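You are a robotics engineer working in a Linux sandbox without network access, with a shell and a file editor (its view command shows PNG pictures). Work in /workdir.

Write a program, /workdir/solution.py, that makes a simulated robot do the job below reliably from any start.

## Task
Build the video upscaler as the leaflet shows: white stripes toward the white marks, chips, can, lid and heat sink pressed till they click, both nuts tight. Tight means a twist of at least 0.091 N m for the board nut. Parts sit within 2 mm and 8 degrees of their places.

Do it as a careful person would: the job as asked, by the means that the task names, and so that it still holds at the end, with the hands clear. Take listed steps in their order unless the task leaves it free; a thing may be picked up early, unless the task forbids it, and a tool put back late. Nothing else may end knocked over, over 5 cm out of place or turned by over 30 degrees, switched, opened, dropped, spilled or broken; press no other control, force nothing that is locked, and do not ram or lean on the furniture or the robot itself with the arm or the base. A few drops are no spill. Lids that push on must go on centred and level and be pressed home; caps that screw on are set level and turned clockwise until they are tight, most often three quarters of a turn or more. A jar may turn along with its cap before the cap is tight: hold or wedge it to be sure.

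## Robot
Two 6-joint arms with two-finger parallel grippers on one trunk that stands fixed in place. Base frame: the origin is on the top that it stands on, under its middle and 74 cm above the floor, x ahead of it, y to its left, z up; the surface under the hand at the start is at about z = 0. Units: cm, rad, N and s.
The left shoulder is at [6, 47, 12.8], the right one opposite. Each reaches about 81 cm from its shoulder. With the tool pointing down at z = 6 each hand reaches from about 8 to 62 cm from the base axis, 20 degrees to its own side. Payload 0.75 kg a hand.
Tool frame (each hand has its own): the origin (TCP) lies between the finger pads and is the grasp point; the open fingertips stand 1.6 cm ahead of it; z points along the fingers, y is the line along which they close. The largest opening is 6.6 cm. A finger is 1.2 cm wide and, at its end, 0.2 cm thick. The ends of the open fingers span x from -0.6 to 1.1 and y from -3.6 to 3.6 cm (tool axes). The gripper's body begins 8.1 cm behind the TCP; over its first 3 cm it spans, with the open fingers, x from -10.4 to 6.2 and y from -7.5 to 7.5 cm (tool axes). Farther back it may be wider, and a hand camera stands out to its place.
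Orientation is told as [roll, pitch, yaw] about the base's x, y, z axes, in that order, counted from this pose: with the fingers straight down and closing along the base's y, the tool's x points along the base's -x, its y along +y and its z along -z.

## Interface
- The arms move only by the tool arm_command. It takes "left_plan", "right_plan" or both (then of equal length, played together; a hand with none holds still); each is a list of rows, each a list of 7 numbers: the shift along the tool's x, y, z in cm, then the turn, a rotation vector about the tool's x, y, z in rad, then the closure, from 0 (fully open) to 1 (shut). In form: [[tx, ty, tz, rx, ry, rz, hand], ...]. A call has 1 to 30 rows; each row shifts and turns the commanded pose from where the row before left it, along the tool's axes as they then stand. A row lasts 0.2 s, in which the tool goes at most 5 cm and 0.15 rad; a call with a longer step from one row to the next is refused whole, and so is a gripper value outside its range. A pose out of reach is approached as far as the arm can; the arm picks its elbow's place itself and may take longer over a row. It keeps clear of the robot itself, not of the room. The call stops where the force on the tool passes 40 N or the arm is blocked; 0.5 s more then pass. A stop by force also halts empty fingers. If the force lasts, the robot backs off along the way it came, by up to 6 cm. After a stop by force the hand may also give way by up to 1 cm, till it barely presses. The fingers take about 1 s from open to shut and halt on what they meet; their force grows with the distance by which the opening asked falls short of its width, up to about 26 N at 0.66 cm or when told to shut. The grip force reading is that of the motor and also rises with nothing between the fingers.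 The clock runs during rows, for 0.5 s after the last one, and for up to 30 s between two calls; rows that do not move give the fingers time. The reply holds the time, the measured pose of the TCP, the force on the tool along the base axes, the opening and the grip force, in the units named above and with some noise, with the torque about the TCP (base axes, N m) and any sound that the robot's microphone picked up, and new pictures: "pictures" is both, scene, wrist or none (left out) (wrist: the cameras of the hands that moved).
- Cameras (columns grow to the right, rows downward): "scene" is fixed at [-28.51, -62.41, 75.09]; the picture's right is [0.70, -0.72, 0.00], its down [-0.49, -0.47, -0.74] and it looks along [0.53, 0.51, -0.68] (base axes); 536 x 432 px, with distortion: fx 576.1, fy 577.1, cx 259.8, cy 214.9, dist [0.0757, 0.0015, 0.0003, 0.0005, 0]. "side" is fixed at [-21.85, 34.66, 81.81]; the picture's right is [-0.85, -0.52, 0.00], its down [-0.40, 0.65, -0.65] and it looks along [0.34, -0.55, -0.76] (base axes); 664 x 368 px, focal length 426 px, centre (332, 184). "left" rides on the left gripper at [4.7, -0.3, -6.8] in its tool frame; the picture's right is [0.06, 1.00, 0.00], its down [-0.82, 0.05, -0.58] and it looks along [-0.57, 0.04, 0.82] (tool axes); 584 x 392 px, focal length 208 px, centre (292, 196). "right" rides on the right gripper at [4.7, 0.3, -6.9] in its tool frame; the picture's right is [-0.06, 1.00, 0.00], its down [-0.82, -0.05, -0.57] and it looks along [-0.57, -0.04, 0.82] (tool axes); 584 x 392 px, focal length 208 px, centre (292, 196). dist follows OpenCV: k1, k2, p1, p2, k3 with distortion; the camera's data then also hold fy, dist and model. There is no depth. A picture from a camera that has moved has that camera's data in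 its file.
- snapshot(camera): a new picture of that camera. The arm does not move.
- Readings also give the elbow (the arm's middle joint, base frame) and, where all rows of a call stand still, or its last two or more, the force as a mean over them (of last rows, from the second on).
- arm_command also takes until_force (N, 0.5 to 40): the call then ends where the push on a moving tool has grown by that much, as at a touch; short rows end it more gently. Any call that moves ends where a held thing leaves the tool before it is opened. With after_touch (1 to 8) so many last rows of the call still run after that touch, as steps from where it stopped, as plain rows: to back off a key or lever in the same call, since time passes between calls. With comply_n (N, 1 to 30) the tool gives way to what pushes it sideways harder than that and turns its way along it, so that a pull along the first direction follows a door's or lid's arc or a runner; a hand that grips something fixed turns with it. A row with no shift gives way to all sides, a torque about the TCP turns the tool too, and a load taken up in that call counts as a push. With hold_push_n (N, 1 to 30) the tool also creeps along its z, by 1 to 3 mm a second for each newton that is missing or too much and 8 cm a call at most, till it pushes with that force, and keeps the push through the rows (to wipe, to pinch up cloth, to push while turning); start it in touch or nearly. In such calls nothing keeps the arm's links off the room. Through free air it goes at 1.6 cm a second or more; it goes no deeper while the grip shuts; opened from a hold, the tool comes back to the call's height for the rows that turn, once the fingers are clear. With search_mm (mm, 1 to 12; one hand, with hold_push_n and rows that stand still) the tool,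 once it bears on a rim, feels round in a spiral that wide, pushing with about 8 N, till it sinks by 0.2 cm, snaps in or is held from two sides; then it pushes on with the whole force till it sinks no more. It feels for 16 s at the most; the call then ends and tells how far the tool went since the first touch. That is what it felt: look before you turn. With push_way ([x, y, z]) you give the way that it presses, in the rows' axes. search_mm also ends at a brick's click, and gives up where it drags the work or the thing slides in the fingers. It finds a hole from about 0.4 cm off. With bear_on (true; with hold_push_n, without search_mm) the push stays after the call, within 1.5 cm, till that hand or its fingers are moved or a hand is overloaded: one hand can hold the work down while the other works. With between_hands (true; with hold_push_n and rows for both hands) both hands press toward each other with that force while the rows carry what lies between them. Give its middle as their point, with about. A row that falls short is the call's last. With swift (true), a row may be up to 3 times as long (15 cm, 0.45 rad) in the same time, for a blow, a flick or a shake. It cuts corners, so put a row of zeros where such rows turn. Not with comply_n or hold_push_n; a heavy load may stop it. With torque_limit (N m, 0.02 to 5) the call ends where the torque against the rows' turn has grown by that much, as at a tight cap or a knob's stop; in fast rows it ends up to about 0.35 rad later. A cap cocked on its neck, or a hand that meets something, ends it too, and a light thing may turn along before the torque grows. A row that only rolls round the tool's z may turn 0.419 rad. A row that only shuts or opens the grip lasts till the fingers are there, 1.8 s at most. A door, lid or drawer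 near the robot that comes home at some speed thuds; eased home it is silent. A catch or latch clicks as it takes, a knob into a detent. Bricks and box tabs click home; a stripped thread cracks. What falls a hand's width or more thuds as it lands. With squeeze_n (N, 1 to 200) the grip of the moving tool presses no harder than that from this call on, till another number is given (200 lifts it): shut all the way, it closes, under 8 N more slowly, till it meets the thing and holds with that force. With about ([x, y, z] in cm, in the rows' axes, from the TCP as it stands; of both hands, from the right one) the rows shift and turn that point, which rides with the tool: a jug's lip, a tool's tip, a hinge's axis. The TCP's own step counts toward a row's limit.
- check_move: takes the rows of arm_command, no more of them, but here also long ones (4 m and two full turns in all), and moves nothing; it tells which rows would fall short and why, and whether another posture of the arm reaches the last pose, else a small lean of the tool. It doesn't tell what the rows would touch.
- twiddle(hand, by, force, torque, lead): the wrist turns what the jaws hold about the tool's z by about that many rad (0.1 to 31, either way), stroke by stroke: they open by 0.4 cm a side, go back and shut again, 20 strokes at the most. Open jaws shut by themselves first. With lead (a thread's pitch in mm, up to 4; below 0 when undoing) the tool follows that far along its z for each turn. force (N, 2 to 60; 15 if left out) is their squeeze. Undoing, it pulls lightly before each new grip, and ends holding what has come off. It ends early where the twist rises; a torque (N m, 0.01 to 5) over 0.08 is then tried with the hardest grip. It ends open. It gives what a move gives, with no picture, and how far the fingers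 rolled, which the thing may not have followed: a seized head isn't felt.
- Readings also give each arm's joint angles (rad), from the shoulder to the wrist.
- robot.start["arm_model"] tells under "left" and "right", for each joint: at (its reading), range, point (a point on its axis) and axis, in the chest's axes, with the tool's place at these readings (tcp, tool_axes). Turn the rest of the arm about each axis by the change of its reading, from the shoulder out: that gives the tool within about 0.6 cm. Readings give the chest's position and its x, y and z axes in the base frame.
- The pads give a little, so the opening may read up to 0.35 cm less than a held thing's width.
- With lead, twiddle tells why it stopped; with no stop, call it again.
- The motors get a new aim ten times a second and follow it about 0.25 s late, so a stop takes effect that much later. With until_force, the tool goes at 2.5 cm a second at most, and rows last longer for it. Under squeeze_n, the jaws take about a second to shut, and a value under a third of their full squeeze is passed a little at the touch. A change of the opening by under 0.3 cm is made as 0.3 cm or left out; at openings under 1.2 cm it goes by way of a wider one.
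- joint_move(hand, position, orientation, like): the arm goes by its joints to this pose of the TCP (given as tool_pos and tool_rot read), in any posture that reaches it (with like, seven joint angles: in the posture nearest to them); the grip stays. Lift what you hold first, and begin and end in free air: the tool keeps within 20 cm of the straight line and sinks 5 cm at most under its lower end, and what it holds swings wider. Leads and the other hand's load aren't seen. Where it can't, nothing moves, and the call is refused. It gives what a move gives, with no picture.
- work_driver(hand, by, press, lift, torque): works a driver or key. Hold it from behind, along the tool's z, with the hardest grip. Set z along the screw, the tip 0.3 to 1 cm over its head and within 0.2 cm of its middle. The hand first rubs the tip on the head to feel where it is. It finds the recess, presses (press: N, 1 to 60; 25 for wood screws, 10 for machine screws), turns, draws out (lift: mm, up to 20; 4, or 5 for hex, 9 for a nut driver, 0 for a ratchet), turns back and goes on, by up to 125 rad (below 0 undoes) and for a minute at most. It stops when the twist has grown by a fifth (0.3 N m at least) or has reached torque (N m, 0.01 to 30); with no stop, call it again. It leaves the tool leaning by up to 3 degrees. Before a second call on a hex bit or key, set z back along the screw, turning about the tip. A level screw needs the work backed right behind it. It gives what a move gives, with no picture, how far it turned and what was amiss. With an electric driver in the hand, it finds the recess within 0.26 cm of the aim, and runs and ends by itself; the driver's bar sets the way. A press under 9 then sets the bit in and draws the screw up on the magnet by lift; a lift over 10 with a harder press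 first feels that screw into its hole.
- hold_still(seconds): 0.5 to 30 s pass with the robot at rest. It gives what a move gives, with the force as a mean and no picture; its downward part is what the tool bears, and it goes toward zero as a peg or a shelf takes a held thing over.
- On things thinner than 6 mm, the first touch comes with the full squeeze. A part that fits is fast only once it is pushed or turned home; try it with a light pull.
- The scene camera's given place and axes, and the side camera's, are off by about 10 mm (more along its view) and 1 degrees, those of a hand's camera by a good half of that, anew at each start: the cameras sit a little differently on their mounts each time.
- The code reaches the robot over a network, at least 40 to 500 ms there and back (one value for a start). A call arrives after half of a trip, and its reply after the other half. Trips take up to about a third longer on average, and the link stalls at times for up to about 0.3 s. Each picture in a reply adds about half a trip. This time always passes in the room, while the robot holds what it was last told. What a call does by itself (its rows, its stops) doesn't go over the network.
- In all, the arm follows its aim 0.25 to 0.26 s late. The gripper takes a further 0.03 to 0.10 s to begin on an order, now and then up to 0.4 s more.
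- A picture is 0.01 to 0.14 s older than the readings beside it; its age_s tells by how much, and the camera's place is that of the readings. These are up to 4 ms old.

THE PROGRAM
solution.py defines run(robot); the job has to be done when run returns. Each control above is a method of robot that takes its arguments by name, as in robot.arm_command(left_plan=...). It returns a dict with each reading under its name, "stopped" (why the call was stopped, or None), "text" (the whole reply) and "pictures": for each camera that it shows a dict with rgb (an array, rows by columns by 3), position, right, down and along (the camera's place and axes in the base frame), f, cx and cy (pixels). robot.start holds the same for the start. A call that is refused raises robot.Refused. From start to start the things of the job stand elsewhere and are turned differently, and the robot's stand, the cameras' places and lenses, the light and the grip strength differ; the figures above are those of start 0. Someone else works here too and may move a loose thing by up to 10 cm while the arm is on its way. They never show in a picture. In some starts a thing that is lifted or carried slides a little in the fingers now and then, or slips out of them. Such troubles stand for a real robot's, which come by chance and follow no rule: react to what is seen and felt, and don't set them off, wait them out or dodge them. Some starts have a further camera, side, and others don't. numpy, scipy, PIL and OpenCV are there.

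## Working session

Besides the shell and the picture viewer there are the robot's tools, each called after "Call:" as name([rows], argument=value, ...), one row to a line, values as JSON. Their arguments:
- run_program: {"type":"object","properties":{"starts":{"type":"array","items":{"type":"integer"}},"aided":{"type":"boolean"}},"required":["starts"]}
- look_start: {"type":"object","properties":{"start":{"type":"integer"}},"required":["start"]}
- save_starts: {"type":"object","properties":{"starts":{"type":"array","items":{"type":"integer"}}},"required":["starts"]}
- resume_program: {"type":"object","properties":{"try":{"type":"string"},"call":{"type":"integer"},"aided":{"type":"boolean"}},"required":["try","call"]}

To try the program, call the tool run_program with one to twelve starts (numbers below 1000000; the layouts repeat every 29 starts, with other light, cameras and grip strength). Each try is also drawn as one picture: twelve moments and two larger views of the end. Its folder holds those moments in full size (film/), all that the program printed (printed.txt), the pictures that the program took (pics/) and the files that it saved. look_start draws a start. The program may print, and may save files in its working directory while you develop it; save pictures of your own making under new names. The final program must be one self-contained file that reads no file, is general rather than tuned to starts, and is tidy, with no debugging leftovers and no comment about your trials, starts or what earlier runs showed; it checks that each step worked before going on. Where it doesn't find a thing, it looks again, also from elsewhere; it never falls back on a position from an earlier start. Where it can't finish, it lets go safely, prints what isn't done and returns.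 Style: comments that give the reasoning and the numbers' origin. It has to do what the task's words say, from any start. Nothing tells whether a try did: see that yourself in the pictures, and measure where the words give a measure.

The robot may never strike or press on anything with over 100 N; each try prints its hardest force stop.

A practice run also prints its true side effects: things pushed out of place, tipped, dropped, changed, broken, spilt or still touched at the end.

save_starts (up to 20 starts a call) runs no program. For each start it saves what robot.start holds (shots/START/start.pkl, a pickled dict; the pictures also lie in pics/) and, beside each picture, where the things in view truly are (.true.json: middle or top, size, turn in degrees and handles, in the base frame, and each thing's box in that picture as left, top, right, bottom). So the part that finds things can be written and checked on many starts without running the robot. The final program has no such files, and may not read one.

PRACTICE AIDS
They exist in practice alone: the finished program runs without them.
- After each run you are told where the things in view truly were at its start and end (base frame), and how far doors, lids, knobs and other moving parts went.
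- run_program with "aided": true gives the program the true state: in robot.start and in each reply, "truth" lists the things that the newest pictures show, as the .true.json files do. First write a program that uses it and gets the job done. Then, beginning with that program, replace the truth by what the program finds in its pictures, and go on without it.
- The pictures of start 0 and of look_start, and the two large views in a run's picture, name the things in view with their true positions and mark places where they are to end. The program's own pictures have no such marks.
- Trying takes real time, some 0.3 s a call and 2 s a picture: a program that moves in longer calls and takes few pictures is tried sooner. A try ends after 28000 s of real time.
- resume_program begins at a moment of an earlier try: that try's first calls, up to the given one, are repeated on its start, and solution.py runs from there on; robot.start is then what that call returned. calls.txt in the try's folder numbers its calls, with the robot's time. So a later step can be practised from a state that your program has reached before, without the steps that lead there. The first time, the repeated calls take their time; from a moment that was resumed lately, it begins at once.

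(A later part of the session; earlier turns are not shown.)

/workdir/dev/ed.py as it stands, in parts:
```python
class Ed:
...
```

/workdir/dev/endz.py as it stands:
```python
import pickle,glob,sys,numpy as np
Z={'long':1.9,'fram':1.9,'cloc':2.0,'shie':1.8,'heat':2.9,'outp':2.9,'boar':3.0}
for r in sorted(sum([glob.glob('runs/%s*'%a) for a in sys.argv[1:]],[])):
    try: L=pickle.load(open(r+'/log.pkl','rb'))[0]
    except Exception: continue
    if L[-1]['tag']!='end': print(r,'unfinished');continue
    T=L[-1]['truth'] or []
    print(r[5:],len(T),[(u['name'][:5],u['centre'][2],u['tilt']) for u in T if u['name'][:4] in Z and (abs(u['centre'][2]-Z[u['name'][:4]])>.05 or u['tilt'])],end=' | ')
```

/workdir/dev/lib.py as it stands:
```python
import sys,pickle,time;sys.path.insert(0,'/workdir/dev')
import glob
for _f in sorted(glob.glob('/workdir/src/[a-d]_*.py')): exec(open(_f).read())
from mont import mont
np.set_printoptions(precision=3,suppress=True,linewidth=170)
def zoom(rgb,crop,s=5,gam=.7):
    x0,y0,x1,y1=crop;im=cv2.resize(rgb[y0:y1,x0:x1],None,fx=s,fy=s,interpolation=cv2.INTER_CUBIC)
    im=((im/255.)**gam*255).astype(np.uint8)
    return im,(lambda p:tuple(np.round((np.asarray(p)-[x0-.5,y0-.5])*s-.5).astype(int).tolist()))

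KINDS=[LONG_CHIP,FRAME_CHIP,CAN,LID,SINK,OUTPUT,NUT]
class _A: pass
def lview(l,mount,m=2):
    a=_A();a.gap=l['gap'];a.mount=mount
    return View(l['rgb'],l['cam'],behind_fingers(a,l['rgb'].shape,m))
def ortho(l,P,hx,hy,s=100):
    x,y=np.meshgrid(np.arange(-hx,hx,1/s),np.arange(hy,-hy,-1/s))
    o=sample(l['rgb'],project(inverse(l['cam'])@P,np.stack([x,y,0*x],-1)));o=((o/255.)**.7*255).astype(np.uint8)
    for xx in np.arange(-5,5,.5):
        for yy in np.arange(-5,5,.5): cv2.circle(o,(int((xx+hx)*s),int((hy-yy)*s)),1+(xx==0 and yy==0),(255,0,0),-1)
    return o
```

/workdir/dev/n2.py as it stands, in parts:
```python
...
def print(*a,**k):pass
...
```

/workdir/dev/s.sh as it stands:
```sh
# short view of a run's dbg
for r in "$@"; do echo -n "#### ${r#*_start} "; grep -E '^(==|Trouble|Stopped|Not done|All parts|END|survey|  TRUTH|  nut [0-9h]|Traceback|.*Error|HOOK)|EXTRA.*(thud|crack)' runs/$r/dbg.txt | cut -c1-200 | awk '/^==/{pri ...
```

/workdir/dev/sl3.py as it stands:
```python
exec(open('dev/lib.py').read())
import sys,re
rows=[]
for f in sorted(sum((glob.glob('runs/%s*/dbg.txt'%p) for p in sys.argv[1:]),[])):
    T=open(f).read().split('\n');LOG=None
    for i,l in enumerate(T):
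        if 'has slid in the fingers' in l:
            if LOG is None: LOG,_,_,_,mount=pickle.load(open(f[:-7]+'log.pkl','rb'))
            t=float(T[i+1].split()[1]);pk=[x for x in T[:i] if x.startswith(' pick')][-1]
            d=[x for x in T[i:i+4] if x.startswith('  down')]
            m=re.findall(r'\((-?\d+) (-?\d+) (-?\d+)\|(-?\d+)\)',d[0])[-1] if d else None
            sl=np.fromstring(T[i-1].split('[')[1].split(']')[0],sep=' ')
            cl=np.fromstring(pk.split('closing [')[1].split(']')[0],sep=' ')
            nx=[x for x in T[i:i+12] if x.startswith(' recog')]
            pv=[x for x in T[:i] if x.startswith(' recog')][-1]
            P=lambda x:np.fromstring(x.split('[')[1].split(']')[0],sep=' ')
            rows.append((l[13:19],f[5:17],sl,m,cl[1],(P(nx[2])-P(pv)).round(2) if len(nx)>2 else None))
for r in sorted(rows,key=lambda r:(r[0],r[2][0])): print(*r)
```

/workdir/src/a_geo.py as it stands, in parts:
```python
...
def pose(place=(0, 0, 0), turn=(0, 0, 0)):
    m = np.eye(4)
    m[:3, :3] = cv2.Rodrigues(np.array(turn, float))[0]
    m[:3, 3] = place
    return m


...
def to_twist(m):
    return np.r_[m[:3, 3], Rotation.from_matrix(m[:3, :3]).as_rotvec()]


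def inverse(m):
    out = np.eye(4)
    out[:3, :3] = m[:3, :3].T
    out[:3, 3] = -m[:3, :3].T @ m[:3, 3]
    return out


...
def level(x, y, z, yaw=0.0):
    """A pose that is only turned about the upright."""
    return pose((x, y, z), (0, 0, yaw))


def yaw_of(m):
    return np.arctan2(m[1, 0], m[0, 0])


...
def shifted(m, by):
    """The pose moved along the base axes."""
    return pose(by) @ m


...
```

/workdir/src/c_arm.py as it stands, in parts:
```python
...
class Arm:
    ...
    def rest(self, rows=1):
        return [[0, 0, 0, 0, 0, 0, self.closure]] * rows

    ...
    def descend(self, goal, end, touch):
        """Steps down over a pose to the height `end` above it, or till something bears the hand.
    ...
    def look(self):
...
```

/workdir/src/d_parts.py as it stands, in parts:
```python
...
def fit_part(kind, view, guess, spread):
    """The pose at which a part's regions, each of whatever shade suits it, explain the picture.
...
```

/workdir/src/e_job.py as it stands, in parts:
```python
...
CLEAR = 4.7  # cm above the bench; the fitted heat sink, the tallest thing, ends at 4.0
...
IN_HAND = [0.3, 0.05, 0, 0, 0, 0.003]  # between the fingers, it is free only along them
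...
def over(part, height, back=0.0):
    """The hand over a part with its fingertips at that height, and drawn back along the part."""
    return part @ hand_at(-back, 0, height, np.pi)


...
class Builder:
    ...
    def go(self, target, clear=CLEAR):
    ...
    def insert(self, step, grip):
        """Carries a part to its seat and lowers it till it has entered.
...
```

```bash
cd /workdir && cat > dev/touch.py <<'E'
import glob,sys,re,numpy as np,collections
D=collections.defaultdict(list);F=collections.defaultdict(list)
for r in sorted(sum([glob.glob('runs/%s*'%a) for a in sys.argv[1:]],[])):
    try: L=open(r+'/dbg.txt').read().split('\n')
    except Exception: continue
    tag=''
    for i,l in enumerate(L):
        if l.startswith('=='): tag=l[3:8]
        if l.startswith('  in hand'):
            j=i+1
            while 'EXTRA' in L[j]: j+=1
            if L[j].startswith('  down'):
                a=np.array(re.findall(r'\((-?\d+) (-?\d+) (-?\d+)\|(-?\d+)\)',L[j]),int)
                base=np.median(a[:5,3]);k=np.flatnonzero((a[:,3]>base+2.5)&(a[:,2]<100))
                D[tag].append(a[k[0],2] if len(k) else -99);F[tag].append(a[-1,2])
for t in D:
    print(t,len(D[t]),'first',np.percentile(D[t],[0,2,10,50,90,98,100]),'final',np.percentile(F[t],[0,2,10,50,90,98,100]))
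    print('   ',sorted(F[t])[-14:])
E
python3 dev/touch.py 030 031 032 033 034 035 | sed 's/np.int64(\([-0-9]*\))/\1/g'; python3 dev/sl3.py 032 033 034 035 | cut -c1-200 | tail -50
```

```text
frame 85 first [ 6.    6.68 11.   19.   34.6  76.96 92.  ] final [ 4.    5.68 10.   17.   28.6  36.32 38.  ]
    [26, 27, 27, 28, 28, 29, 29, 30, 30, 33, 35, 36, 37, 38]
clock 40 first [ 1.    3.34  7.   11.   17.2  27.66 30.  ] final [ 0.    1.56  4.9  10.   16.2  27.66 30.  ]
    [11, 11, 12, 13, 13, 13, 14, 15, 15, 16, 18, 21, 27, 30]
shiel 40 first [ 8.    8.   11.   17.   67.3  81.42 90.  ] final [ 0.    5.46  9.   15.   20.1  59.98 67.  ]
    [16, 16, 16, 17, 18, 18, 19, 19, 19, 20, 21, 25, 58, 67]
heat  45 first [-99.   -99.   -99.    30.    93.6   98.12  99.  ] final [ -5.     0.28   6.    11.   135.   154.24 156.  ]
    [14, 15, 15, 16, 16, 17, 22, 135, 135, 135, 135, 141, 154, 156]
outpu 38 first [-7.   -6.26 -5.    1.5  70.   81.38 91.  ] final [-15.    -9.08  -6.    -2.     5.3   72.04  75.  ]
    [1, 1, 2, 2, 2, 3, 3, 5, 5, 5, 6, 8, 71, 75]
long  44 first [ 4.    7.44 13.   17.5  29.7  32.28 34.  ] final [ 4.    6.58 11.   17.5  29.5  32.28 34.  ]
    [22, 22, 22, 22, 23, 24, 24, 26, 26, 31, 32, 32, 32, 34]
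board 76 first [-99.  -99.   44.   51.   56.5  66.5  72. ] final [ 38.   41.5  44.5  51.   60.  117.  145. ]
    [54, 55, 55, 56, 57, 58, 62, 63, 65, 67, 112, 114, 120, 145]
board  035_start147 [ 0.051 -0.006  0.   ] ('-5', '4', '10', '17') -0.061 [-0.06  0.07 -0.03]
board  033_start141 [ 0.058 -0.006  0.   ] ('2', '1', '22', '17') 0.017 [ 0.11  0.21 -0.11]
board  032_start128 [ 0.06  -0.002  0.   ] ('-3', '2', '8', '17') -0.183 [-0.12  0.08  0.  ]
board  035_start160 [0.07  0.002 0.   ] ('3', '6', '11', '16') 0.055 [ 0.12  0.17 -0.  ]
board  032_start132 [ 0.086 -0.008  0.   ] ('8', '4', '19', '16') 0.014 [0.01 5.26 0.  ]
board  033_start134 [ 0.086 -0.017  0.   ] ('-1', '-5', '14', '16') -0.019 [-0.03  0.   -0.01]
board  032_start117 [ 0.09  -0.031  0.   ] ('-3', '5', '28', '14') -0.026 [ 0.03  0.16 -0.03]
board  033_start141 [ 0.099 -0.003  0.   ] ('-3', '12', '27', '15') -0.02 [0.14 0.33 0.03]
board  033_start130 [ 0.105 -0.005  0.   ] ('-6', '-7', '23', '15') -0.067 [0.   0.04 0.1 ]
board  033_start134 [ 0.115 -0.018  0.   ] ('4', '4', '33', '18') -0.062 [0.01 0.02 0.04]
clock  035_start156 [ 0.073 -0.    -0.   ] ('7', '0', '43', '12') 0.104 [16.43  5.12 -0.04]
clock  033_start141 [ 0.082 -0.003 -0.   ] ('-7', '6', '13', '16') -0.021 [-0.07  0.19 -0.02]
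frame  033_start129 [0.09  0.015 0.   ] ('-10', '2', '12', '15') 0.021 [-0.03  0.16 -0.02]
frame  032_start121 [ 0.096 -0.002  0.   ] ('5', '-6', '10', '15') 0.032 [ 0.07  0.18 -0.06]
frame  033_start145 [0.096 0.001 0.001] ('1', '4', '26', '19') -0.041 [0.03 0.07 0.07]
frame  033_start134 [ 0.099 -0.002  0.001] ('5', '3', '13', '20') 0.073 [ 0.12  0.1  -0.06]
frame  035_start151 [0.102 0.01  0.001] ('6', '1', '11', '16') -0.022 [0.02 0.04 0.07]
frame  035_start151 [0.11  0.004 0.001] ('12', '7', '45', '15') 0.05 [ 0.02  0.18 -0.01]
frame  033_start134 [ 0.134 -0.004  0.001] ('6', '6', '17', '15') -0.002 [-4.6  -0.13  0.03]
frame  035_start151 [0.149 0.004 0.001] ('1', '9', '52', '13') 0.081 [ 4.6  -0.59 -0.11]
frame  032_start129 [0.155 0.009 0.   ] None 0.001 None
frame  032_start130 [0.162 0.001 0.001] None -0.029 None
frame  035_start157 [ 0.18  -0.007  0.001] ('-1', '8', '21', '11') 0.016 [0.04 0.12 0.01]
frame  035_start157 [ 0.187 -0.008  0.001] ('0', '-3', '24', '18') 0.028 [ 0.12  0.18 -0.08]
heat s 034_start154 [0.062 0.008 0.   ] ('-1', '3', '8', '20') 0.044 [ 0.08  0.13 -0.06]
heat s 035_start157 [ 0.114 -0.023  0.001] ('-2', '4', '13', '21') 0.066 [ 0.26 -7.48 -0.05]
heat s 033_start134 [ 0.121 -0.022  0.001] ('-3', '-1', '11', '18') -0.005 [0.05 0.21 0.09]
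heat s 035_start146 [ 0.141 -0.009 -0.   ] ('3', '6', '12', '16') 0.051 [ 0.06  0.12 -0.06]
heat s 033_start139 [ 0.152 -0.002 -0.   ] ('-4', '-7', '14', '14') -0.0 [-0.02  0.1  -0.04]
heat s 035_start157 [ 0.161 -0.041  0.001] ('0', '11', '19', '15') -0.001 [-0.01  0.14  0.07]
heat s 035_start146 [ 0.193 -0.014 -0.   ] ('6', '0', '21', '23') -0.031 [-0.18  0.31  0.08]
long s 035_start150 [ 0.109 -0.006  0.   ] ('3', '3', '9', '15') -0.0 [0.01 0.07 0.05]
long s 035_start157 [ 0.196 -0.008  0.001] ('3', '3', '16', '16') 0.001 [ 0.02  0.12 -0.03]
output 033_start134 [ 0.129 -0.012 -0.   ] ('2', '0', '23', '16') -0.034 [-0.    0.13  0.01]
output 033_start137 [ 0.244 -0.003  0.001] ('4', '9', '48', '21') 0.007 [0.1  0.21 0.05]
output 033_start138 [0.249 0.018 0.001] ('2', '7', '40', '24') -0.007 [-0.18  0.33  0.01]
shield 032_start128 [ 0.068 -0.005  0.   ] ('-4', '1', '7', '19') -0.023 [-0.07  0.3  -0.05]
shield 032_start134 [ 0.096 -0.01  -0.   ] ('-1', '2', '11', '14') 0.032 [ 0.01  0.11 -0.03]
shield 032_start134 [ 0.102 -0.011  0.   ] ('1', '2', '28', '18') 0.029 [-1.38  0.69  2.75]
shield 033_start145 [ 0.115 -0.011  0.   ] ('-3', '-1', '21', '17') 0.017 [-0.03  0.06 -0.05]
shield 035_start151 [ 0.133 -0.003 -0.   ] ('0', '-3', '21', '16') 0.048 [0.07 0.05 0.02]
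shield 035_start150 [ 0.159 -0.02   0.   ] ('-3', '0', '26', '21') 0.011 [-0.04  0.23  0.  ]
shield 033_start137 [ 0.165 -0.    -0.   ] ('2', '5', '30', '16') -0.022 [-0.12  0.16 -0.02]
```

```bash
cd /workdir && sed -n 305,345p src/e_job.py; grep -n -A12 "== clock can" runs/035_start156/dbg.txt | cut -c1-500
```

```text
                likeness, part = recognise(kind, views[-1], shifted(part, shift / 2), 0.3)
                return part if likeness > kind.least else None
            # It lies on another floor, or was moved between the looks.
            floors = kind.tall + np.array([0, TRAY_FLOOR, TRAY_FLOOR + kind.stand])
            floor = floors[np.abs(floors - part[2, 3] - shift[2]).argmin()]
            part = shifted(part, shift / shift[2] * (floor - part[2, 3]))
        return None

    def find(self, kind):
        """Looks for a part in the tray; then from closer by, as sunlight may bleach it; then,
        as it may have been moved, on all the bench."""
        for looks, places, tries in ((kind, [], 2), (kind, MORE_SIGHTS, 4),
                                     (on_any_ground(kind), MORE_SIGHTS, 5)):
            self.scans, tried = self.scan(SIGHTS), []
            for part in self.candidates(looks, self.scans + self.scan(places, 9)):
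                if len(tried) < tries and all(apart(part, other) > 1.5 for other in tried):
                    tried.append(part)
                    part = self.measure(looks, part)
                    if part is not None:
                        return part
        raise Trouble("the %s is not to be seen" % kind.name)

    def check_grip(self, kind):
        """The pads give, so the opening reads short; if it is wider, a rim is pinched as well."""
        if not -0.35 < self.arm.gap - kind.width < 0.08:
            self.held = None
            raise Trouble("the %s is not in the fingers" % kind.name)

    def pick(self, kind, part):
        """Takes a part and lifts it. Returns its pose in the tool's frame."""
        arm = self.arm
        grasp = over(part, -kind.depth)
        for spare in (SPARE, 0.8, 0.45):  # a part that has been moved may lie close to a rim
            arm.travel(shifted(grasp, (0, 0, kind.depth + 1)), pace=1)
            arm.grip(kind.width + spare)
            if arm.descend(grasp, 0, kind.depth + 0.15) < 0.2:  # else a fingertip has landed
                break
            arm.rise(0.8)
        else:
            raise Trouble("the fingers do not get round the %s" % kind.name)
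        arm.grip(0)
57:== clock can 402.1
58- cand clock can 1.09 [  1.4 -18.7] -81 | 1.00 [  1.5 -18.7] -90 | 0.85 [ 17.6 -14.1] -175 | 0.68 [ 14.9 -18. ] -90 | 0.64 [ 10.5 -18.5] -90
59- recog 0.80 -81 0.83 [  1.408 -18.622   1.7  ] -87.1
60- recog 0.77 -75 0.87 [  1.384 -18.601   1.7  ] -87.8
61- recog 0.76 -74 0.87 [  1.384 -18.617   1.735] -87.7
62-  down 10  (-4 -23 121|2) (8 -8 112|2) (12 -7 99|1) (-6 -8 76|1) (-5 -10 65|2) (-5 -4 60|2) (1 -4 42|2) (1 2 29|2) (1 11 14|2) (1 9 9|2) (2 10 -1|2) [-1. -2. -2.]
63- pick z 1.73 closing [-0.002  0.104 -0.009] held [ 0.116 -0.019  0.042 -0.003 -0.003 -0.001] 0.73 1.17
64-  board 30 [-0.001 -0.015 -0.022 -0.003  0.002 -0.   ]
65-  in hand [ 0.073 -0.    -0.   ] 0.68 1.17
66-Trouble: the clock can has slid in the fingers
67-  TRUTH 459.8 [('upscal', [18.6, 0.1, 1.7], -82.0, 0), ('clock ', [14.3, -0.3, 3.2], -82.0, 0)]
68-  down 12  (2 -22 183|2) (0 -31 144|1) (0 -23 129|1) (0 6 125|2) (-1 11 121|1) (-3 15 110|2) (-3 11 102|2) (-3 3 83|2) (-3 4 75|1) (-2 1 58|2) (7 -2 50|2) (7 -1 43|8) (7 0 43|12) [-12.  -1.   4.]
69-  reset [-0.008  0.03   0.018  0.002  0.    -0.   ] None
```

```bash
cd /workdir && cat > dev/thr.py <<'E'
import glob,sys,re,numpy as np,collections
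D=collections.defaultdict(list)
for r in sorted(sum([glob.glob('runs/%s*'%a) for a in sys.argv[1:]],[])):
    try: L=open(r+'/dbg.txt').read().split('\n')
    except Exception: continue
    tag='';g=None
    for i,l in enumerate(L):
        if l.startswith('=='): tag=l[3:8]
        if l.startswith('  in hand'):
            j=i+1
            while 'EXTRA' in L[j]: j+=1
            if L[j].startswith('  down'):
                a=np.array(re.findall(r'\((-?\d+) (-?\d+) (-?\d+)\|(-?\d+)\)',L[j]),int);g=a[-1,3]
        if l.startswith('  press'):
            a=np.array(re.findall(r'(-?\d+)\|(-?\d+)\)',l),int)
            if len(a): D[tag].append((int(a[:,1].max()),int(g)))
for t in D:
    print(t,len(D[t]),sorted(D[t])[:16])
E
python3 dev/thr.py 028 029 030 031 032 033 034 035; python3 dev/endz.py 030 031 032 033 034 035 | tr '|' '\n' | grep -v '\[\]'
```

```text
clock 42 [(11, 12), (12, 12), (14, 8), (14, 12), (14, 13), (14, 13), (14, 14), (14, 15), (15, 12), (16, 9), (16, 15), (17, 10), (17, 10), (17, 12), (17, 12), (17, 13)]
heat  40 [(13, 11), (16, 11), (16, 11), (17, 12), (18, 11), (19, 6), (19, 12), (19, 13), (19, 14), (19, 14), (20, 7), (20, 9), (20, 11), (20, 12), (20, 12), (20, 13)]
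long  42 [(10, 9), (10, 11), (11, 10), (11, 10), (11, 11), (12, 5), (12, 10), (12, 12), (13, 6), (14, 7), (14, 12), (14, 12), (14, 14), (15, 11), (15, 12), (16, 5)]
frame 83 [(13, 8), (14, 11), (15, 10), (15, 12), (16, 8), (16, 8), (16, 9), (16, 9), (16, 10), (16, 10), (16, 10), (16, 11), (17, 5), (17, 6), (17, 7), (17, 7)]
shiel 37 [(11, 11), (12, 8), (12, 14), (13, 9), (13, 10), (14, 10), (15, 10), (15, 12), (15, 14), (16, 10), (16, 10), (16, 10), (17, 9), (17, 10), (17, 11), (17, 14)]
runs/030_start100 unfinished
runs/030_start103 unfinished
runs/030_start105 unfinished
runs/030_start118 unfinished
runs/031_start118 unfinished
 runs/032_start129 unfinished
runs/032_start130 unfinished
 runs/032_start134 unfinished
 runs/033_start143 unfinished
 034_start160 12 [('shiel', 2.0, 0)] 
 035_start151 12 [('shiel', 2.0, 0)] 
 runs/035_start156 unfinished
 035_start160 12 [('shiel', 2.0, 0)] 
 
```

```bash
cd /workdir && cp -r src dev/src_035 && python3 - <<'E'
import sys;sys.path.insert(0,'dev')
from ed import Ed
r=Ed('src/e_job.py')
r('''        before=part #DBG
        view = arm.look()
        # The fingers have centred and squared it; the picture tells the rest.
        middle = inverse(part) @ arm.tool @ inverse(over(np.eye(4), 0))
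        part, _ = fit_part(kind, view, part @ level(0, middle[1, 3], 0, yaw_of(middle)), IN_HAND)
        explained=fit_part.ex #DBG
        grip = inverse(arm.tool) @ part
        print(' pick z %.2f'%part[2,3],'closing',to_twist(inverse(before)@part)[[0,1,5]],'held',to_twist(inverse(before)@grasp@grip),round(explained,2),arm.gap) #DBG
        self.held, self.grasp = kind, arm.tool
''','''        view = arm.look()
        # The fingers have centred and squared it; the picture tells the rest.
        middle = inverse(part) @ arm.tool @ inverse(over(np.eye(4), 0))
        now, _ = fit_part(kind, view, part @ level(0, middle[1, 3], 0, yaw_of(middle)), IN_HAND)
        explained=fit_part.ex #DBG
        grip = inverse(arm.tool) @ now
        print(' pick z %.2f'%part[2,3],'closing',to_twist(inverse(part)@now)[[0,1,5]],'held',to_twist(inverse(part)@grasp@grip),round(explained,2),arm.gap) #DBG
        self.held, self.grasp = kind, part @ inverse(grip)
''')
r('''        """Sets the held part down gently: where it was taken, or a stray one on the bare bench."""
        arm, kind = self.arm, self.held
        self.go(shifted(self.grasp, (0, 0, kind.tall + 1.2)), CLEAR + kind.tall)
        arm.descend(self.grasp, 0, kind.tall + 1)
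''','''        """Sets the held part down gently: where it was taken, or a stray one on the bare bench.

        Pins that land on their foam block, not astride it, hold the part 0.3 cm higher than any
        slide does, and it would tip over. It is then lowered again a little to each side.
        """
        arm, kind = self.arm, self.held
        for dy in (0, 0.08, -0.08, 0) if kind.stand else (0,):
            self.go(shifted(self.grasp, (0, 0, kind.tall + 1.2)), CLEAR + kind.tall)
            if arm.descend(self.grasp @ pose((0, dy, 0)), 0, kind.tall + 1) < 0.33:
                break
''')
r('''        arm, kind = self.arm, step.kind
        for dx, dy in ((0, 0), (0, 0), (0, 0.06)''','''        arm, kind = self.arm, step.kind
        # A lid that is let go after a push can latch before it is down, so it gets none here.
        end = step.entered - 0.06 if kind is LID else -0.1
        for dx, dy in ((0, 0), (0, 0), (0, 0.06)''')
r('''height = arm.descend(goal, -0.1, step.rim + 0.15)''','''height = arm.descend(goal, end, step.rim + 0.15)''')
E
sh mk.sh dev/quiet.py; python3 -c "import solution"; diff dev/src_035/e_job.py src/e_job.py | grep -c '^>'
```

```text
16
```

Call:
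run_program(starts=[160,151,156], aided=true)

```text
start 160: the program ran to its end; ended at 1090 s after 654 calls; force stops 2, the hardest at 40 N; side effects: none; picture: runs/038_start160/film.png
truly, at the start (base frame, cm): upscaler board middle [13.9, 4.3, 1.7], turned -94.0 degrees; output board middle [7.2, -27.6, 1.1], turned -94.0 degrees; long scaler chip middle [17.0, -17.1, 1.2], turned -94.0 degrees; frame store chip middle [12.5, -15.7, 1.2], turned -94.0 degrees; frame store chip middle [7.9, -15.4, 1.2], turned -94.0 degrees; clock can middle [3.5, -14.9, 1.3], turned -94.0 degrees; shield lid middle [3.9, -20.9, 0.8], turned -94.0 degrees; heat sink middle [9.5, -21.3, 1.5], turned -94.0 degrees; board nut middle [16.7, -24.1, 1.0], turned -94.0 degrees; board nut middle [16.3, -29.2, 1.0], turned -94.0 degrees; leaflet middle [35.8, 4.5, 13.3], turned -93.0 degrees; chip tray middle [10.0, -21.6, 0.7], turned -94.0 degrees
truly, at the end (base frame, cm): upscaler board middle [16.8, 0.6, 1.7], turned -90.0 degrees; output board middle [7.2, -27.7, 1.1], turned -94.0 degrees; long scaler chip middle [20.8, 5.6, 1.9], turned -90.0 degrees; frame store chip middle [16.8, 6.8, 1.9], turned -89.0 degrees; frame store chip middle [31.4, -37.8, 0.3], turned 0.0 degrees; clock can middle [3.5, -15.0, 1.3], turned -94.0 degrees; shield lid middle [3.9, -21.0, 0.8], turned -94.0 degrees; heat sink middle [9.5, -21.4, 1.5], turned -94.0 degrees; board nut middle [16.7, -24.2, 1.0], turned -94.0 degrees; board nut middle [16.3, -29.3, 1.0], turned -94.0 degrees; chip tray middle [10.1, -21.7, 0.7], turned -94.0 degrees; leaflet middle [35.8, 4.5, 13.3], turned -93.0 degrees

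start 151: the program ran to its end; ended at 1168 s after 958 calls; force stops 0; side effects: none; picture: runs/038_start151/film.png
truly, at the start (base frame, cm): upscaler board middle [16.9, -0.3, 1.7], turned -90.0 degrees; output board middle [11.7, -31.5, 1.1], turned -99.0 degrees; long scaler chip middle [22.3, -21.8, 1.2], turned -99.0 degrees; frame store chip middle [17.9, -20.1, 1.2], turned -99.0 degrees; frame store chip middle [13.3, -19.5, 1.2], turned -99.0 degrees; clock can middle [9.0, -18.6, 1.3], turned -99.0 degrees; shield lid middle [8.9, -24.7, 0.8], turned -99.0 degrees; heat sink middle [14.4, -25.5, 1.5], turned -99.0 degrees; board nut middle [21.4, -28.8, 1.0], turned -99.0 degrees; board nut middle [20.6, -33.9, 1.0], turned -99.0 degrees; chip tray middle [15.0, -25.8, 0.7], turned -99.0 degrees
truly, at the end (base frame, cm): upscaler board middle [16.9, -0.6, 1.7], turned -90.0 degrees; output board middle [16.8, -7.4, 2.9], turned -91.0 degrees; long scaler chip middle [20.9, 4.4, 1.9], turned -90.0 degrees; frame store chip middle [16.9, 5.6, 1.9], turned -90.0 degrees; frame store chip middle [12.9, 5.7, 1.9], turned -91.0 degrees; clock can middle [12.7, -0.1, 2.0], turned -90.0 degrees; shield lid middle [16.7, -0.4, 1.8], turned -90.0 degrees; heat sink middle [21.1, -2.0, 2.9], turned -91.0 degrees; board nut middle [21.2, -7.4, 3.0], turned -96.0 degrees; board nut middle [12.4, -7.3, 3.0], turned -95.0 degrees; chip tray middle [15.0, -25.8, 0.7], turned -99.0 degrees; leaflet middle [40.2, 1.6, 13.3], turned -88.0 degrees

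start 156: the program ran to its end; ended at 1066 s after 678 calls; force stops 0; side effects: none; picture: runs/038_start156/film.png
truly, at the start (base frame, cm): upscaler board middle [16.3, 3.7, 1.7], turned -84.0 degrees; output board middle [8.1, -31.1, 1.1], turned -88.0 degrees; long scaler chip middle [16.7, -19.6, 1.2], turned -88.0 degrees; frame store chip middle [12.1, -18.8, 1.2], turned -88.0 degrees; frame store chip middle [7.5, -18.9, 1.2], turned -88.0 degrees; clock can middle [3.1, -18.9, 1.3], turned -88.0 degrees; shield lid middle [4.1, -24.9, 0.8], turned -88.0 degrees; heat sink middle [9.7, -24.7, 1.5], turned -88.0 degrees; board nut middle [17.2, -26.6, 1.0], turned -88.0 degrees; board nut middle [17.3, -31.8, 1.0], turned -88.0 degrees; chip tray middle [10.3, -24.8, 0.7], turned -88.0 degrees
truly, at the end (base frame, cm): upscaler board middle [20.9, -1.0, 1.7], turned -70.0 degrees; output board middle [8.1, -31.1, 1.1], turned -88.0 degrees; long scaler chip middle [23.0, 5.1, 1.9], turned -70.0 degrees; frame store chip middle [18.8, 4.8, 1.9], turned -70.0 degrees; frame store chip middle [15.1, 3.5, 2.0], turned -70.0 degrees; clock can middle [3.1, -18.8, 1.3], turned -88.0 degrees; shield lid middle [4.1, -24.8, 0.8], turned -88.0 degrees; heat sink middle [9.7, -24.6, 1.5], turned -88.0 degrees; board nut middle [17.2, -26.6, 1.0], turned -88.0 degrees; board nut middle [17.4, -31.8, 1.0], turned -88.0 degrees; chip tray middle [10.3, -24.8, 0.7], turned -88.0 degrees; leaflet middle [41.2, 1.8, 13.3], turned -77.0 degrees
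```

```bash
cd /workdir && sh dev/s.sh $(ls runs | grep ^038); awk '/^== frame/{n++} n>=2' runs/038_start160/dbg.txt | cut -c1-420 | head -70
```

```text
#### 151 (7 0.18 0.72) lo fr fr cl sh he ou bo [n16 z4.429 h-0.04 t0.163] bo [n16 z4.35 h-0.01 t0.137] OK END 1168.2
#### 156 (7 0.24 0.66) lo fr Trouble: the frame store chip has slid in the fingers
  TRUTH 245.2 [('upscal', [18.5, 0.0, 1.7], -82.0, 0), ('frame ', [17.6, 6.0, 2.9], -82.0, 2), ('frame ', [7.5, -18.9, 1.2], -88.0, 0)]
fr Trouble: the frame store chip is not in its seat
  TRUTH 492.7 [('upscal', [18.5, -0.1, 1.7], -81.0, 0), ('frame ', [17.5, 6.0, 1.9], -81.0, 0), ('frame ', [13.7, 5.8, 2.2], -81.0, 0)]
Trouble: the fingers do not get hold of the stray frame store chip
  TRUTH 606.6 [('upscal', [21.1, -0.8, 1.7], -70.0, 0), ('frame ', [19.0, 5.0, 1.9], -70.0, 0), ('frame ', [15.3, 3.6, 2.0], -70.0, 0)]
Trouble: the fingers do not get hold of the stray frame store chip
  TRUTH 682.7 [('upscal', [21.0, -0.9, 1.7], -70.0, 0), ('frame ', [18.9, 4.9, 1.9], -70.0, 0), ('frame ', [15.2, 3.6, 2.0], -70.0, 0)]
Trouble: the fingers do not get hold of the stray frame store chip
  TRUTH 762.6 [('upscal', [21.0, -1.0, 1.7], -70.0, 0), ('frame ', [18.9, 4.9, 1.9], -70.0, 0), ('frame ', [15.1, 3.5, 2.0], -70.0, 0)]
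Trouble: the fingers do not get hold of the stray frame store chip
  TRUTH 829.2 [('upscal', [21.0, -1.0, 1.7], -70.0, 0), ('frame ', [18.9, 4.9, 1.9], -70.0, 0), ('frame ', [15.1, 3.5, 2.0], -70.0, 0)]
Trouble: the fingers do not get hold of the stray frame store chip
  TRUTH 902.7 [('upscal', [20.9, -1.0, 1.7], -70.0, 0), ('frame ', [18.8, 4.8, 1.9], -70.0, 0), ('frame ', [15.1, 3.5, 2.0], -70.0, 0)]
Trouble: the fingers do not get hold of the stray frame store chip
  TRUTH 980.3 [('upscal', [20.9, -1.0, 1.7], -70.0, 0), ('frame ', [18.8, 4.8, 1.9], -70.0, 0), ('frame ', [15.1, 3.5, 2.0], -70.0, 0)]
Trouble: the fingers do not get hold of the stray frame store chip
  TRUTH 1052.8 [('upscal', [20.9, -1.0, 1.7], -70.0, 0), ('frame ', [18.8, 4.8, 1.9], -70.0, 0), ('frame ', [15.1, 3.5, 2.0], -70.0, 0)]
Stopped: 8 tries have failed
Not done: frame store chip, clock can, shield lid, heat sink, output board, board nut, board nut
END 1066.1
#### 160 (7 0.17 0.81) lo fr fr Trouble: the frame store chip has slid in the fingers
  TRUTH 388.9 [('upscal', [16.7, 0.2, 1.7], -91.0, 0), ('frame ', [16.8, 6.4, 1.9], -90.0, 0), ('frame ', [12.7, 6.4, 3.4], -91.0, 1)]
Trouble: stopped in row 12 (right hand): the held thing left the tool; the commanded pose is now the measured one
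  TRUTH 395.3 [('upscal', [16.7, 0.2, 1.7], -91.0, 0), ('frame ', [16.8, 6.4, 1.9], -90.0, 0), ('frame ', [18.1, -3.8, 2.1], -16.0, 19)]
Trouble: the frame store chip does not lie right side up
  TRUTH 587.7 [('upscal', [16.9, 0.9, 1.7], -90.0, 0), ('frame ', [16.9, 7.1, 1.9], -89.0, 0), ('frame ', [31.4, -37.8, 0.3], 0.0, 180)]
Trouble: the fingers do not get hold of the stray frame store chip
  TRUTH 693.1 [('upscal', [16.7, -0.7, 1.7], -90.0, 0), ('frame ', [16.7, 5.5, 1.9], -89.0, 0), ('frame ', [31.4, -37.8, 0.3], 0.0, 180)]
Trouble: the fingers do not get hold of the stray frame store chip
  TRUTH 778.2 [('upscal', [16.8, 0.2, 1.7], -90.0, 0), ('frame ', [16.8, 6.4, 1.9], -89.0, 0), ('frame ', [31.4, -37.8, 0.3], 0.0, 180)]
Trouble: the fingers do not get hold of the stray frame store chip
  TRUTH 872.3 [('upscal', [16.8, 0.3, 1.7], -90.0, 0), ('frame ', [16.8, 6.5, 1.9], -89.0, 0), ('frame ', [31.4, -37.8, 0.3], 0.0, 180)]
Trouble: the fingers do not get hold of the stray frame store chip
  TRUTH 967.5 [('upscal', [16.8, 0.5, 1.7], -90.0, 0), ('frame ', [16.8, 6.7, 1.9], -89.0, 0), ('frame ', [31.4, -37.8, 0.3], 0.0, 180)]
Trouble: the fingers do not get hold of the stray frame store chip
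  TRUTH 1071.0 [('upscal', [16.8, 0.6, 1.7], -90.0, 0), ('frame ', [16.8, 6.8, 1.9], -89.0, 0), ('frame ', [31.4, -37.8, 0.3], 0.0, 180)]
Stopped: 8 tries have failed
Not done: frame store chip, clock can, shield lid, heat sink, output board, board nut, board nut
END 1089.9
== frame store chip 327.5
 cand frame store chip 1.14 [  7.8 -15.3] -90 | 1.12 [  7.8 -15.3] -90 | 1.04 [  7.9 -15.4] -98 | 1.03 [  9.3 -20.6] -90 | 1.01 [  9.3 -20.4] -90
 recog 0.93 193 0.92 [  7.746 -15.286   1.55 ] -94.5
 recog 0.92 155 0.91 [  7.752 -15.27    1.55 ] -94.2
 recog 0.92 155 0.91 [  7.75  -15.287   1.578] -94.1
  down 11  (15 -1 137|2) (4 0 125|2) (2 0 111|2) (-4 -14 85|1) (-3 3 75|1) (-4 12 72|3) (-6 8 63|2) (-4 5 51|3) (6 -1 30|2) (4 2 22|3) (4 2 8|1) (3 3 0|3) [-2.  1. -2.]
 pick z 1.58 closing [-0.023  0.071  0.   ] held [ 0.017  0.055  0.016 -0.003 -0.004  0.   ] 0.93 1.48
  board 27 [ 0.021 -0.025  0.012  0.001  0.    -0.001]
  in hand [ 0.132 -0.001  0.   ] 0.77 1.41
Trouble: the frame store chip has slid in the fingers
  TRUTH 388.9 [('upscal', [16.7, 0.2, 1.7], -91.0, 0), ('frame ', [16.8, 6.4, 1.9], -90.0, 0), ('frame ', [12.7, 6.4, 3.4], -91.0, 1)]
   EXTRA 394.2 None stopped in row 12 (right hand): the held thing left the tool; the commanded pose is now the measured one
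Trouble: stopped in row 12 (right hand): the held thing left the tool; the commanded pose is now the measured one
  TRUTH 395.3 [('upscal', [16.7, 0.2, 1.7], -91.0, 0), ('frame ', [16.8, 6.4, 1.9], -90.0, 0), ('frame ', [18.1, -3.8, 2.1], -16.0, 19)]
  SHORT [11.009 -9.788 10.151] [-0.028 -0.315 -0.767 -0.021  0.005  0.001]
  reset [-0.     0.03   0.029  0.002 -0.     0.   ] None
 changes 74 [18.2 -3.7  2. ] -11 | 8 [  7.6 -15.5   0.7] 83
 cand frame store chip 1.03 [  9.3 -20.6] -90 | 1.00 [  9.3 -20.4] -90 | 0.88 [  9.6 -27.3] -98 | 0.87 [ 8.9 -5.4] -175 | 0.87 [  3.2 -28.6] -4
  down 8  (-5 -15 438|2) (-4 -17 413|2) (-3 -14 399|2) (-5 -14 375|1) (4 4 374|1) (8 18 372|1) (7 8 358|2) (6 8 355|1) (3 2 331|2) [-6.  3.  7.]
  fetch 3.35 False 0.0
  down 0  (-7 -5 314|1) [-7.  0.  5.]
  fetch 3.13 False 0.0
  down 1  (-4 -11 303|1) (-6 -19 294|0) [-2. -1.  5.]
  fetch 2.91 False 0.0
  down 2  (-6 -17 293|0) (-3 -19 282|2) (-4 -18 265|0) [ 3. -2.  2.]
  fetch 2.69 False 0.0
  down 4  (-4 0 275|1) (-4 4 271|1) (-3 13 261|2) (-4 17 254|2) (4 0 235|2) [0. 1. 2.]
  fetch 2.47 False 0.0
  down 2  (6 9 276|-0) (5 0 232|1) (0 -1 207|2) [ 2. -1. -0.]
   EXTRA 476.8 None stopped in row 1 (right hand): the force on the tool passed its limit at 40 N (the readings are from after the stop); the commanded pose is now the measured one
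  fetch 2.25 False 1.37
  down 4  (6 3 248|1) (-5 2 236|1) (-4 1 234|2) (-3 11 226|2) (-4 1 206|2) [-3.  1. -0.]
   EXTRA 484.6 None stopped in row 1 (right hand): the force on the tool passed its limit at 40 N (the readings are from after the stop); the commanded pose is now the measured one
  fetch 2.03 False 1.41
  SHORT [18.154 -3.662  5.221] [-0.143 -0.443 -0.793 -0.029  0.009  0.   ]
  pads [3, 3]
  down 11  (-39 20 191|2) (-9 7 156|-0) (1 5 151|2) (5 8 144|2) (5 10 132|1) (4 2 118|2) (2 -3 111|2) (-10 2 91|2) (-13 -2 82|1) (-7 2 70|6) (-5 4 69|12) (-5 6 68|17) [ 1.  5. -9.]
  down 14  (-37 33 181|-2) (-6 24 181|-1) (4 21 183|-1) (4 8 181|0) (4 6 177|2) (7 6 167|3) (4 7 159|2) (2 0 146|2) (-5 2 129|2) (-5 3 114|1) (-5 6 95|2) (-7 2 88|1) (0 6 72|2) (0 5 68|7) (0 6 64|17) [-0.  3. -2.]
  down 14  (-33 28 177|-2) (-4 22 186|0) (4 14 182|1) (-2 12 172|0) (-3 12 171|1) (-3 20 160|2) (-3 15 152|2) (-4 8 141|2) (-3 4 134|2) (-2 -2 119|3) (2 3 102|2) (2 -1 86|1) (1 1 70|2) (1 -1 67|7) (1 1 66|13) [ 1.  5. -3.]
  down 14  (-22 29 180|-2) (-12 14 180|-1) (-2 12 185|1) (1 7 173|0) (0 7 169|2) (1 14 162|1) (1 20 155|1) (1 16 145|3) (0 10 136|2) (0 6 124|2) (1 -3 106|2) (-1 -2 96|2) (0 3 78|2) (-1 4 66|6) (-2 6 65|14) [-2.  5.  2.]
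 recog 0.53 45 0.44 [ 32.11  -37.641   0.65 ] 83.8
Trouble: the frame store chip does not lie right side up
  TRUTH 587.7 [('upscal', [16.9, 0.9, 1.7], -90.0, 0), ('frame ', [16.9, 7.1, 1.9], -89.0, 0), ('frame ', [31.4, -37.8, 0.3], 0.0, 180)]
  reset [ 0.     0.04   0.039  0.001 -0.002  0.002] None
 changes 185 [17.1  9.4  1.6] -1 | 129 [15.6  2.3  2. ] -82 | 125 [16.4 -8.8  2. ] -1 | 72 [ 31.  -37.9   0.7] 0
 cand frame store chip 1.03 [  9.3 -20.6] -90 | 1.01 [  9.3 -20.4] -90 | 0.89 [  9.6 -27.3] -98 | 0.88 [ 9.1 -5.4] -175 | 0.87 [  3.3 -28.6] -4
  down 13  (-7 -9 435|-1) (0 1 427|-1) (4 -3 408|1) (3 -2 407|1) (0 -2 405|0) (-1 0 404|2) (-1 -1 369|-0) (-1 4 367|0) (-2 -2 334|2) (-1 -3 332|1) (1 4 330|2) (1 1 309|-0) (1 2 307|0) (0 -5 277|1) [ 1. -2. -3.]
  fetch 2.97 False 0.0
  down 0  (7 -15 250|-1) [ 6. -2. -3.]
  fetch 2.75 False 0.0
  down 0  (13 -11 250|0) [ 6.  0. -3.]
  fetch 2.53 False 0.0
  down 0  (15 -13 233|-0) [ 4.  0. -3.]
  fetch 2.31 False 0.0
  down 6  (12 -14 226|-0) (12 -13 227|0) (10 14 225|1) (-19 8 218|0) (-12 -8 219|-2) (-9 -2 215|-0) (-8 0 217|4) [ 1. -4. -5.]
  fetch 2.09 False 0.0
  down 1  (-9 12 199|1) (-7 16 191|5) [-4. -5. -3.]
  fetch 1.87 False 0.0
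  down 0  (-4 16 140|1) [-4.  0. -3.]
  fetch 1.65 False 0.0
  down 0  (9 1 145|-0) [ 3.  3. -1.]
  fetch 1.43 False 0.0
  down 8  (15 -2 154|-0) (15 4 141|3) (15 6 138|4) (14 5 139|6) (13 1 141|-2) (13 1 140|1) (13 2 140|2) (13 3 139|3) (10 6 138|11) [-3.  0.  5.]
  fetch 1.21 True 0.0
Trouble: the fingers do not get hold of the stray frame store chip
  TRUTH 693.1 [('upscal', [16.7, -0.7, 1.7], -90.0, 0), ('frame ', [16.7, 5.5, 1.9], -89.0, 0), ('frame ', [31.4, -37.8, 0.3], 0.0, 180)]
  reset [-0.02   0.06  -0.031  0.004 -0.002  0.001] None
 changes 463 [16.7 -8.8  1.5] 0 | 290 [14.7  1.5  2. ] -80 | 63 [20.5  2.3  2. ] 61 | 52 [17.   8.4  1.9] -1
 cand frame store chip 1.04 [  9.2 -20.7] -90 | 1.00 [  9.3 -20.5] -90 | 0.90 [ 9.  -5.5] -175 | 0.87 [  9.6 -27.4] -98 | 0.87 [  3.2 -28.7] -4
  down 7  (-1 -11 402|2) (0 -7 383|2) (0 -9 358|1) (-2 -1 345|2) (-5 2 321|1) (-4 0 316|1) (-5 1 295|2) (9 1 291|3) [-4. -4. -3.]
```

```bash
cd /workdir && awk '/^== frame/{n++} n>=2' runs/038_start156/dbg.txt | cut -c1-420 | head -90
```

```text
== frame store chip 388.3
 cand frame store chip 1.11 [  5.9 -18.6] -90 | 1.10 [  5.9 -18.6] -90 | 1.06 [  6.  -18.8] -90 | 1.03 [  8.  -23.9] -90 | 1.01 [  8.  -23.7] -90
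 recog 0.91 164 0.87 [  5.936 -18.617   1.55 ] -87.2
 recog 0.90 146 0.87 [  5.944 -18.632   1.55 ] -86.9
 recog 0.91 147 0.87 [  5.943 -18.619   1.524] -87.0
  down 11  (6 1 140|2) (1 -1 128|2) (-1 3 109|2) (0 4 101|2) (0 -2 84|0) (0 -2 76|2) (2 -3 64|2) (2 5 53|3) (4 4 36|2) (2 4 29|3) (1 1 11|3) (-1 -2 1|3) [2. 1. 9.]
 pick z 1.52 closing [-0.027  0.064 -0.008] held [-0.137  0.021  0.066 -0.006  0.002  0.002] 0.91 1.5
  board 19 [ 0.008  0.021  0.007 -0.004  0.001 -0.001]
  in hand [-0.001  0.008  0.001] 0.8 1.5
  down 13  (-14 -26 154|1) (-6 -21 119|0) (-1 19 118|2) (1 7 93|1) (9 7 88|1) (9 7 86|1) (9 6 84|1) (8 -2 68|2) (-7 -4 54|3) (-8 -6 44|1) (-5 -5 30|4) (-5 -5 30|5) (-5 -3 30|6) (-4 -1 31|11) [-4.  1. -1.]
  board 19 [ 0.105 -0.089 -0.024 -0.002  0.001  0.016]
  down 16  (-6 3 152|0) (-8 3 142|0) (3 -5 121|1) (4 -6 120|0) (3 6 117|2) (5 4 107|2) (2 -1 96|1) (0 -2 83|1) (1 -3 82|1) (-1 1 81|1) (-1 5 71|1) (-2 5 66|2) (-2 1 45|1) (-2 2 43|2) (-3 2 42|9) (-3 10 43|10) (-3 11 43|11) [-19.   3.   3.]
  feel 0.37
Trouble: the frame store chip is not in its seat
  TRUTH 492.7 [('upscal', [18.5, -0.1, 1.7], -81.0, 0), ('frame ', [17.5, 6.0, 1.9], -81.0, 0), ('frame ', [13.7, 5.8, 2.2], -81.0, 0)]
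  reset [0.009 0.01  0.05  0.    0.    0.   ] None
 changes 24 [11.3  6.4  2. ] -56 | 9 [  5.7 -18.9   0.7] -87 | 3 [11.2  4.3  2. ] 10
 cand frame store chip 1.05 [  8.  -23.9] -90 | 1.00 [  8.  -23.7] -90 | 0.89 [ 16.4 -36.6] -90 | 0.88 [ 18.  -36.5] -90 | 0.87 [ 9.5 -3.9] -167
  down 10  (-7 -22 444|-1) (-9 -12 432|0) (-3 -11 425|0) (4 11 425|2) (3 6 399|1) (5 4 383|2) (4 4 380|1) (8 5 363|1) (13 4 362|2) (1 1 356|2) (0 -6 339|2) [-3.  4.  2.]
  fetch 3.35 False 0.0
  down 1  (1 -5 332|1) (-1 -17 301|-0) [4. 3. 1.]
  fetch 3.13 False 0.0
  down 1  (-8 -14 299|0) (-5 -12 294|1) [3. 2. 1.]
  fetch 2.91 False 0.0
  down 2  (-12 -2 279|1) (-11 -2 277|0) (-9 2 269|1) [-2. -1. -3.]
  fetch 2.69 False 0.0
  down 2  (22 -5 255|-0) (22 -4 255|0) (-1 -4 248|1) [ 3. -0. -2.]
   EXTRA 567.3 None stopped in row 1 (right hand): the held thing left the tool; the commanded pose is now the measured one
  fetch 2.47 False 0.0
  down 0  (-42 2 227|0) [-2. -0. -2.]
  fetch 2.25 False 0.0
  down 6  (-42 2 226|1) (-23 2 227|-1) (0 2 227|0) (4 2 227|0) (4 5 227|1) (4 9 225|2) (6 7 207|2) [-7.  1. -1.]
  fetch 2.03 False 0.0
  down 3  (11 0 195|0) (3 0 193|1) (3 5 191|2) (2 5 180|2) [-5. -1. -1.]
  fetch 1.81 False 0.0
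  down 0  (2 -4 149|1) [ 5. -1.  3.]
  fetch 1.59 False 0.0
  down 4  (-18 -7 149|2) (-15 -1 148|9) (-16 -2 148|7) (-15 -2 149|9) (-14 -2 149|11) [-1. -5.  3.]
  fetch 1.37 False 0.0
  down 4  (73 39 152|6) (57 13 148|4) (58 15 148|9) (57 14 148|11) (57 15 149|12) [-6.  5.  7.]
  fetch 1.15 True 0.0
Trouble: the fingers do not get hold of the stray frame store chip
  TRUTH 606.6 [('upscal', [21.1, -0.8, 1.7], -70.0, 0), ('frame ', [19.0, 5.0, 1.9], -70.0, 0), ('frame ', [15.3, 3.6, 2.0], -70.0, 0)]
  SHORT [9.786 6.492 6.081] [-0.047 -0.37  -1.242 -0.029  0.003 -0.002]
  reset [-0.011 -0.009  0.1    0.002  0.001 -0.   ] None
 changes 2230 [18.8 -0.5  1.6] -69 | 48 [21.3 -6.6  2. ] 31 | 8 [21.4 -3.2  2. ] 42 | 6 [10.6 -6.8  0.7] -80
 cand frame store chip 1.04 [  8.  -24.1] -90 | 1.01 [  8.  -23.7] -90 | 0.90 [ 16.9 -36.6] -90 | 0.87 [ 15.5 -36.7] -90 | 0.87 [ 18.5 -36.5] -90
  down 6  (-1 -33 385|2) (-1 -31 349|1) (-1 -8 345|1) (2 -2 329|1) (6 24 317|1) (9 23 316|1) (8 1 286|1) [-5.  4.  8.]
  fetch 2.92 False 0.0
  down 1  (7 -3 281|1) (4 -2 274|1) [-7.  5.  4.]
  fetch 2.7 False 0.0
  down 2  (-7 -5 272|0) (-7 -5 271|2) (-2 -10 247|1) [1. 3. 5.]
  fetch 2.48 False 0.0
  down 2  (-6 -14 238|1) (-11 3 236|0) (0 9 231|0) [-3. -0.  3.]
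  fetch 2.26 False 0.0
  down 3  (3 10 220|1) (0 4 218|0) (-1 4 218|1) (0 -21 178|0) [12. -4. -1.]
  fetch 2.04 False 2.67
  down 0  (22 -11 179|1) [10. -3.  1.]
  fetch 1.82 False 2.67
Trouble: the fingers do not get hold of the stray frame store chip
  TRUTH 682.7 [('upscal', [21.0, -0.9, 1.7], -70.0, 0), ('frame ', [18.9, 4.9, 1.9], -70.0, 0), ('frame ', [15.2, 3.6, 2.0], -70.0, 0)]
  reset [ 0.021  0.05   0.037  0.003 -0.001 -0.   ] None
 changes 
 cand frame store chip 1.04 [  7.9 -24. ] -90 | 1.01 [  8.  -23.7] -90 | 0.90 [ 16.2 -36.6] -90 | 0.87 [ 18.4 -34.2] -175 | 0.87 [ 18.3 -36.5] -90
  down 7  (3 -36 370|0) (5 -5 357|1) (5 -1 355|2) (0 -8 314|0) (11 0 307|2) (-4 9 307|2) (-4 7 297|2) (-6 4 288|2) [-3.  5.  3.]
  fetch 2.92 False 0.0
  down 0  (-8 -3 274|0) [3. 4. 4.]
  fetch 2.7 False 0.0
  down 4  (-1 0 271|1) (-17 -1 267|1) (-8 2 265|2) (-3 5 258|2) (1 8 246|2) [-4.  1. -5.]
  fetch 2.48 False 0.0
  down 0  (5 1 226|1) [ 0.  1. -8.]
  fetch 2.26 False 0.0
  down 1  (11 -1 219|0) (11 -3 207|0) [ 0.  1. -1.]
  fetch 2.04 False 0.0
  down 3  (13 -3 210|1) (12 -3 207|1) (4 -9 192|1) (-1 6 187|1) [-2.  2.  2.]
  fetch 1.82 False 2.67
  down 3  (-10 6 178|2) (-11 5 177|1) (-14 4 166|1) (-7 -4 144|2) [5. 1. 4.]
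  fetch 1.6 False 2.67
Trouble: the fingers do not get hold of the stray frame store chip
  TRUTH 762.6 [('upscal', [21.0, -1.0, 1.7], -70.0, 0), ('frame ', [18.9, 4.9, 1.9], -70.0, 0), ('frame ', [15.1, 3.5, 2.0], -70.0, 0)]
  reset [0.009 0.02  0.03  0.    0.    0.   ] None
 changes 
 cand frame store chip 1.04 [  8. -24.] -90 | 0.99 [  8.1 -23.7] -90 | 0.88 [ 16.8 -36.6] -81 | 0.87 [ 14.9 -36.7] -90 | 0.86 [ 18.5 -36.5] -90
  down 7  (6 -35 369|-0) (5 -23 337|1) (-4 0 337|2) (-3 7 333|1) (-5 16 332|2) (-4 12 318|2) (-5 14 313|1) (-3 1 286|2) [-8. -0.  1.]
  fetch 2.92 False 0.0
  down 0  (-2 -4 274|1) [-5. -2. -3.]
  fetch 2.7 False 0.0
  down 2  (4 -2 267|1) (0 -11 258|1) (4 -13 245|-0) [ 2. -2. -1.]
  fetch 2.48 False 0.0
  down 3  (4 -9 242|1) (3 -5 239|1) (3 0 237|2) (0 -7 204|0) [ 3. -3.  2.]
```

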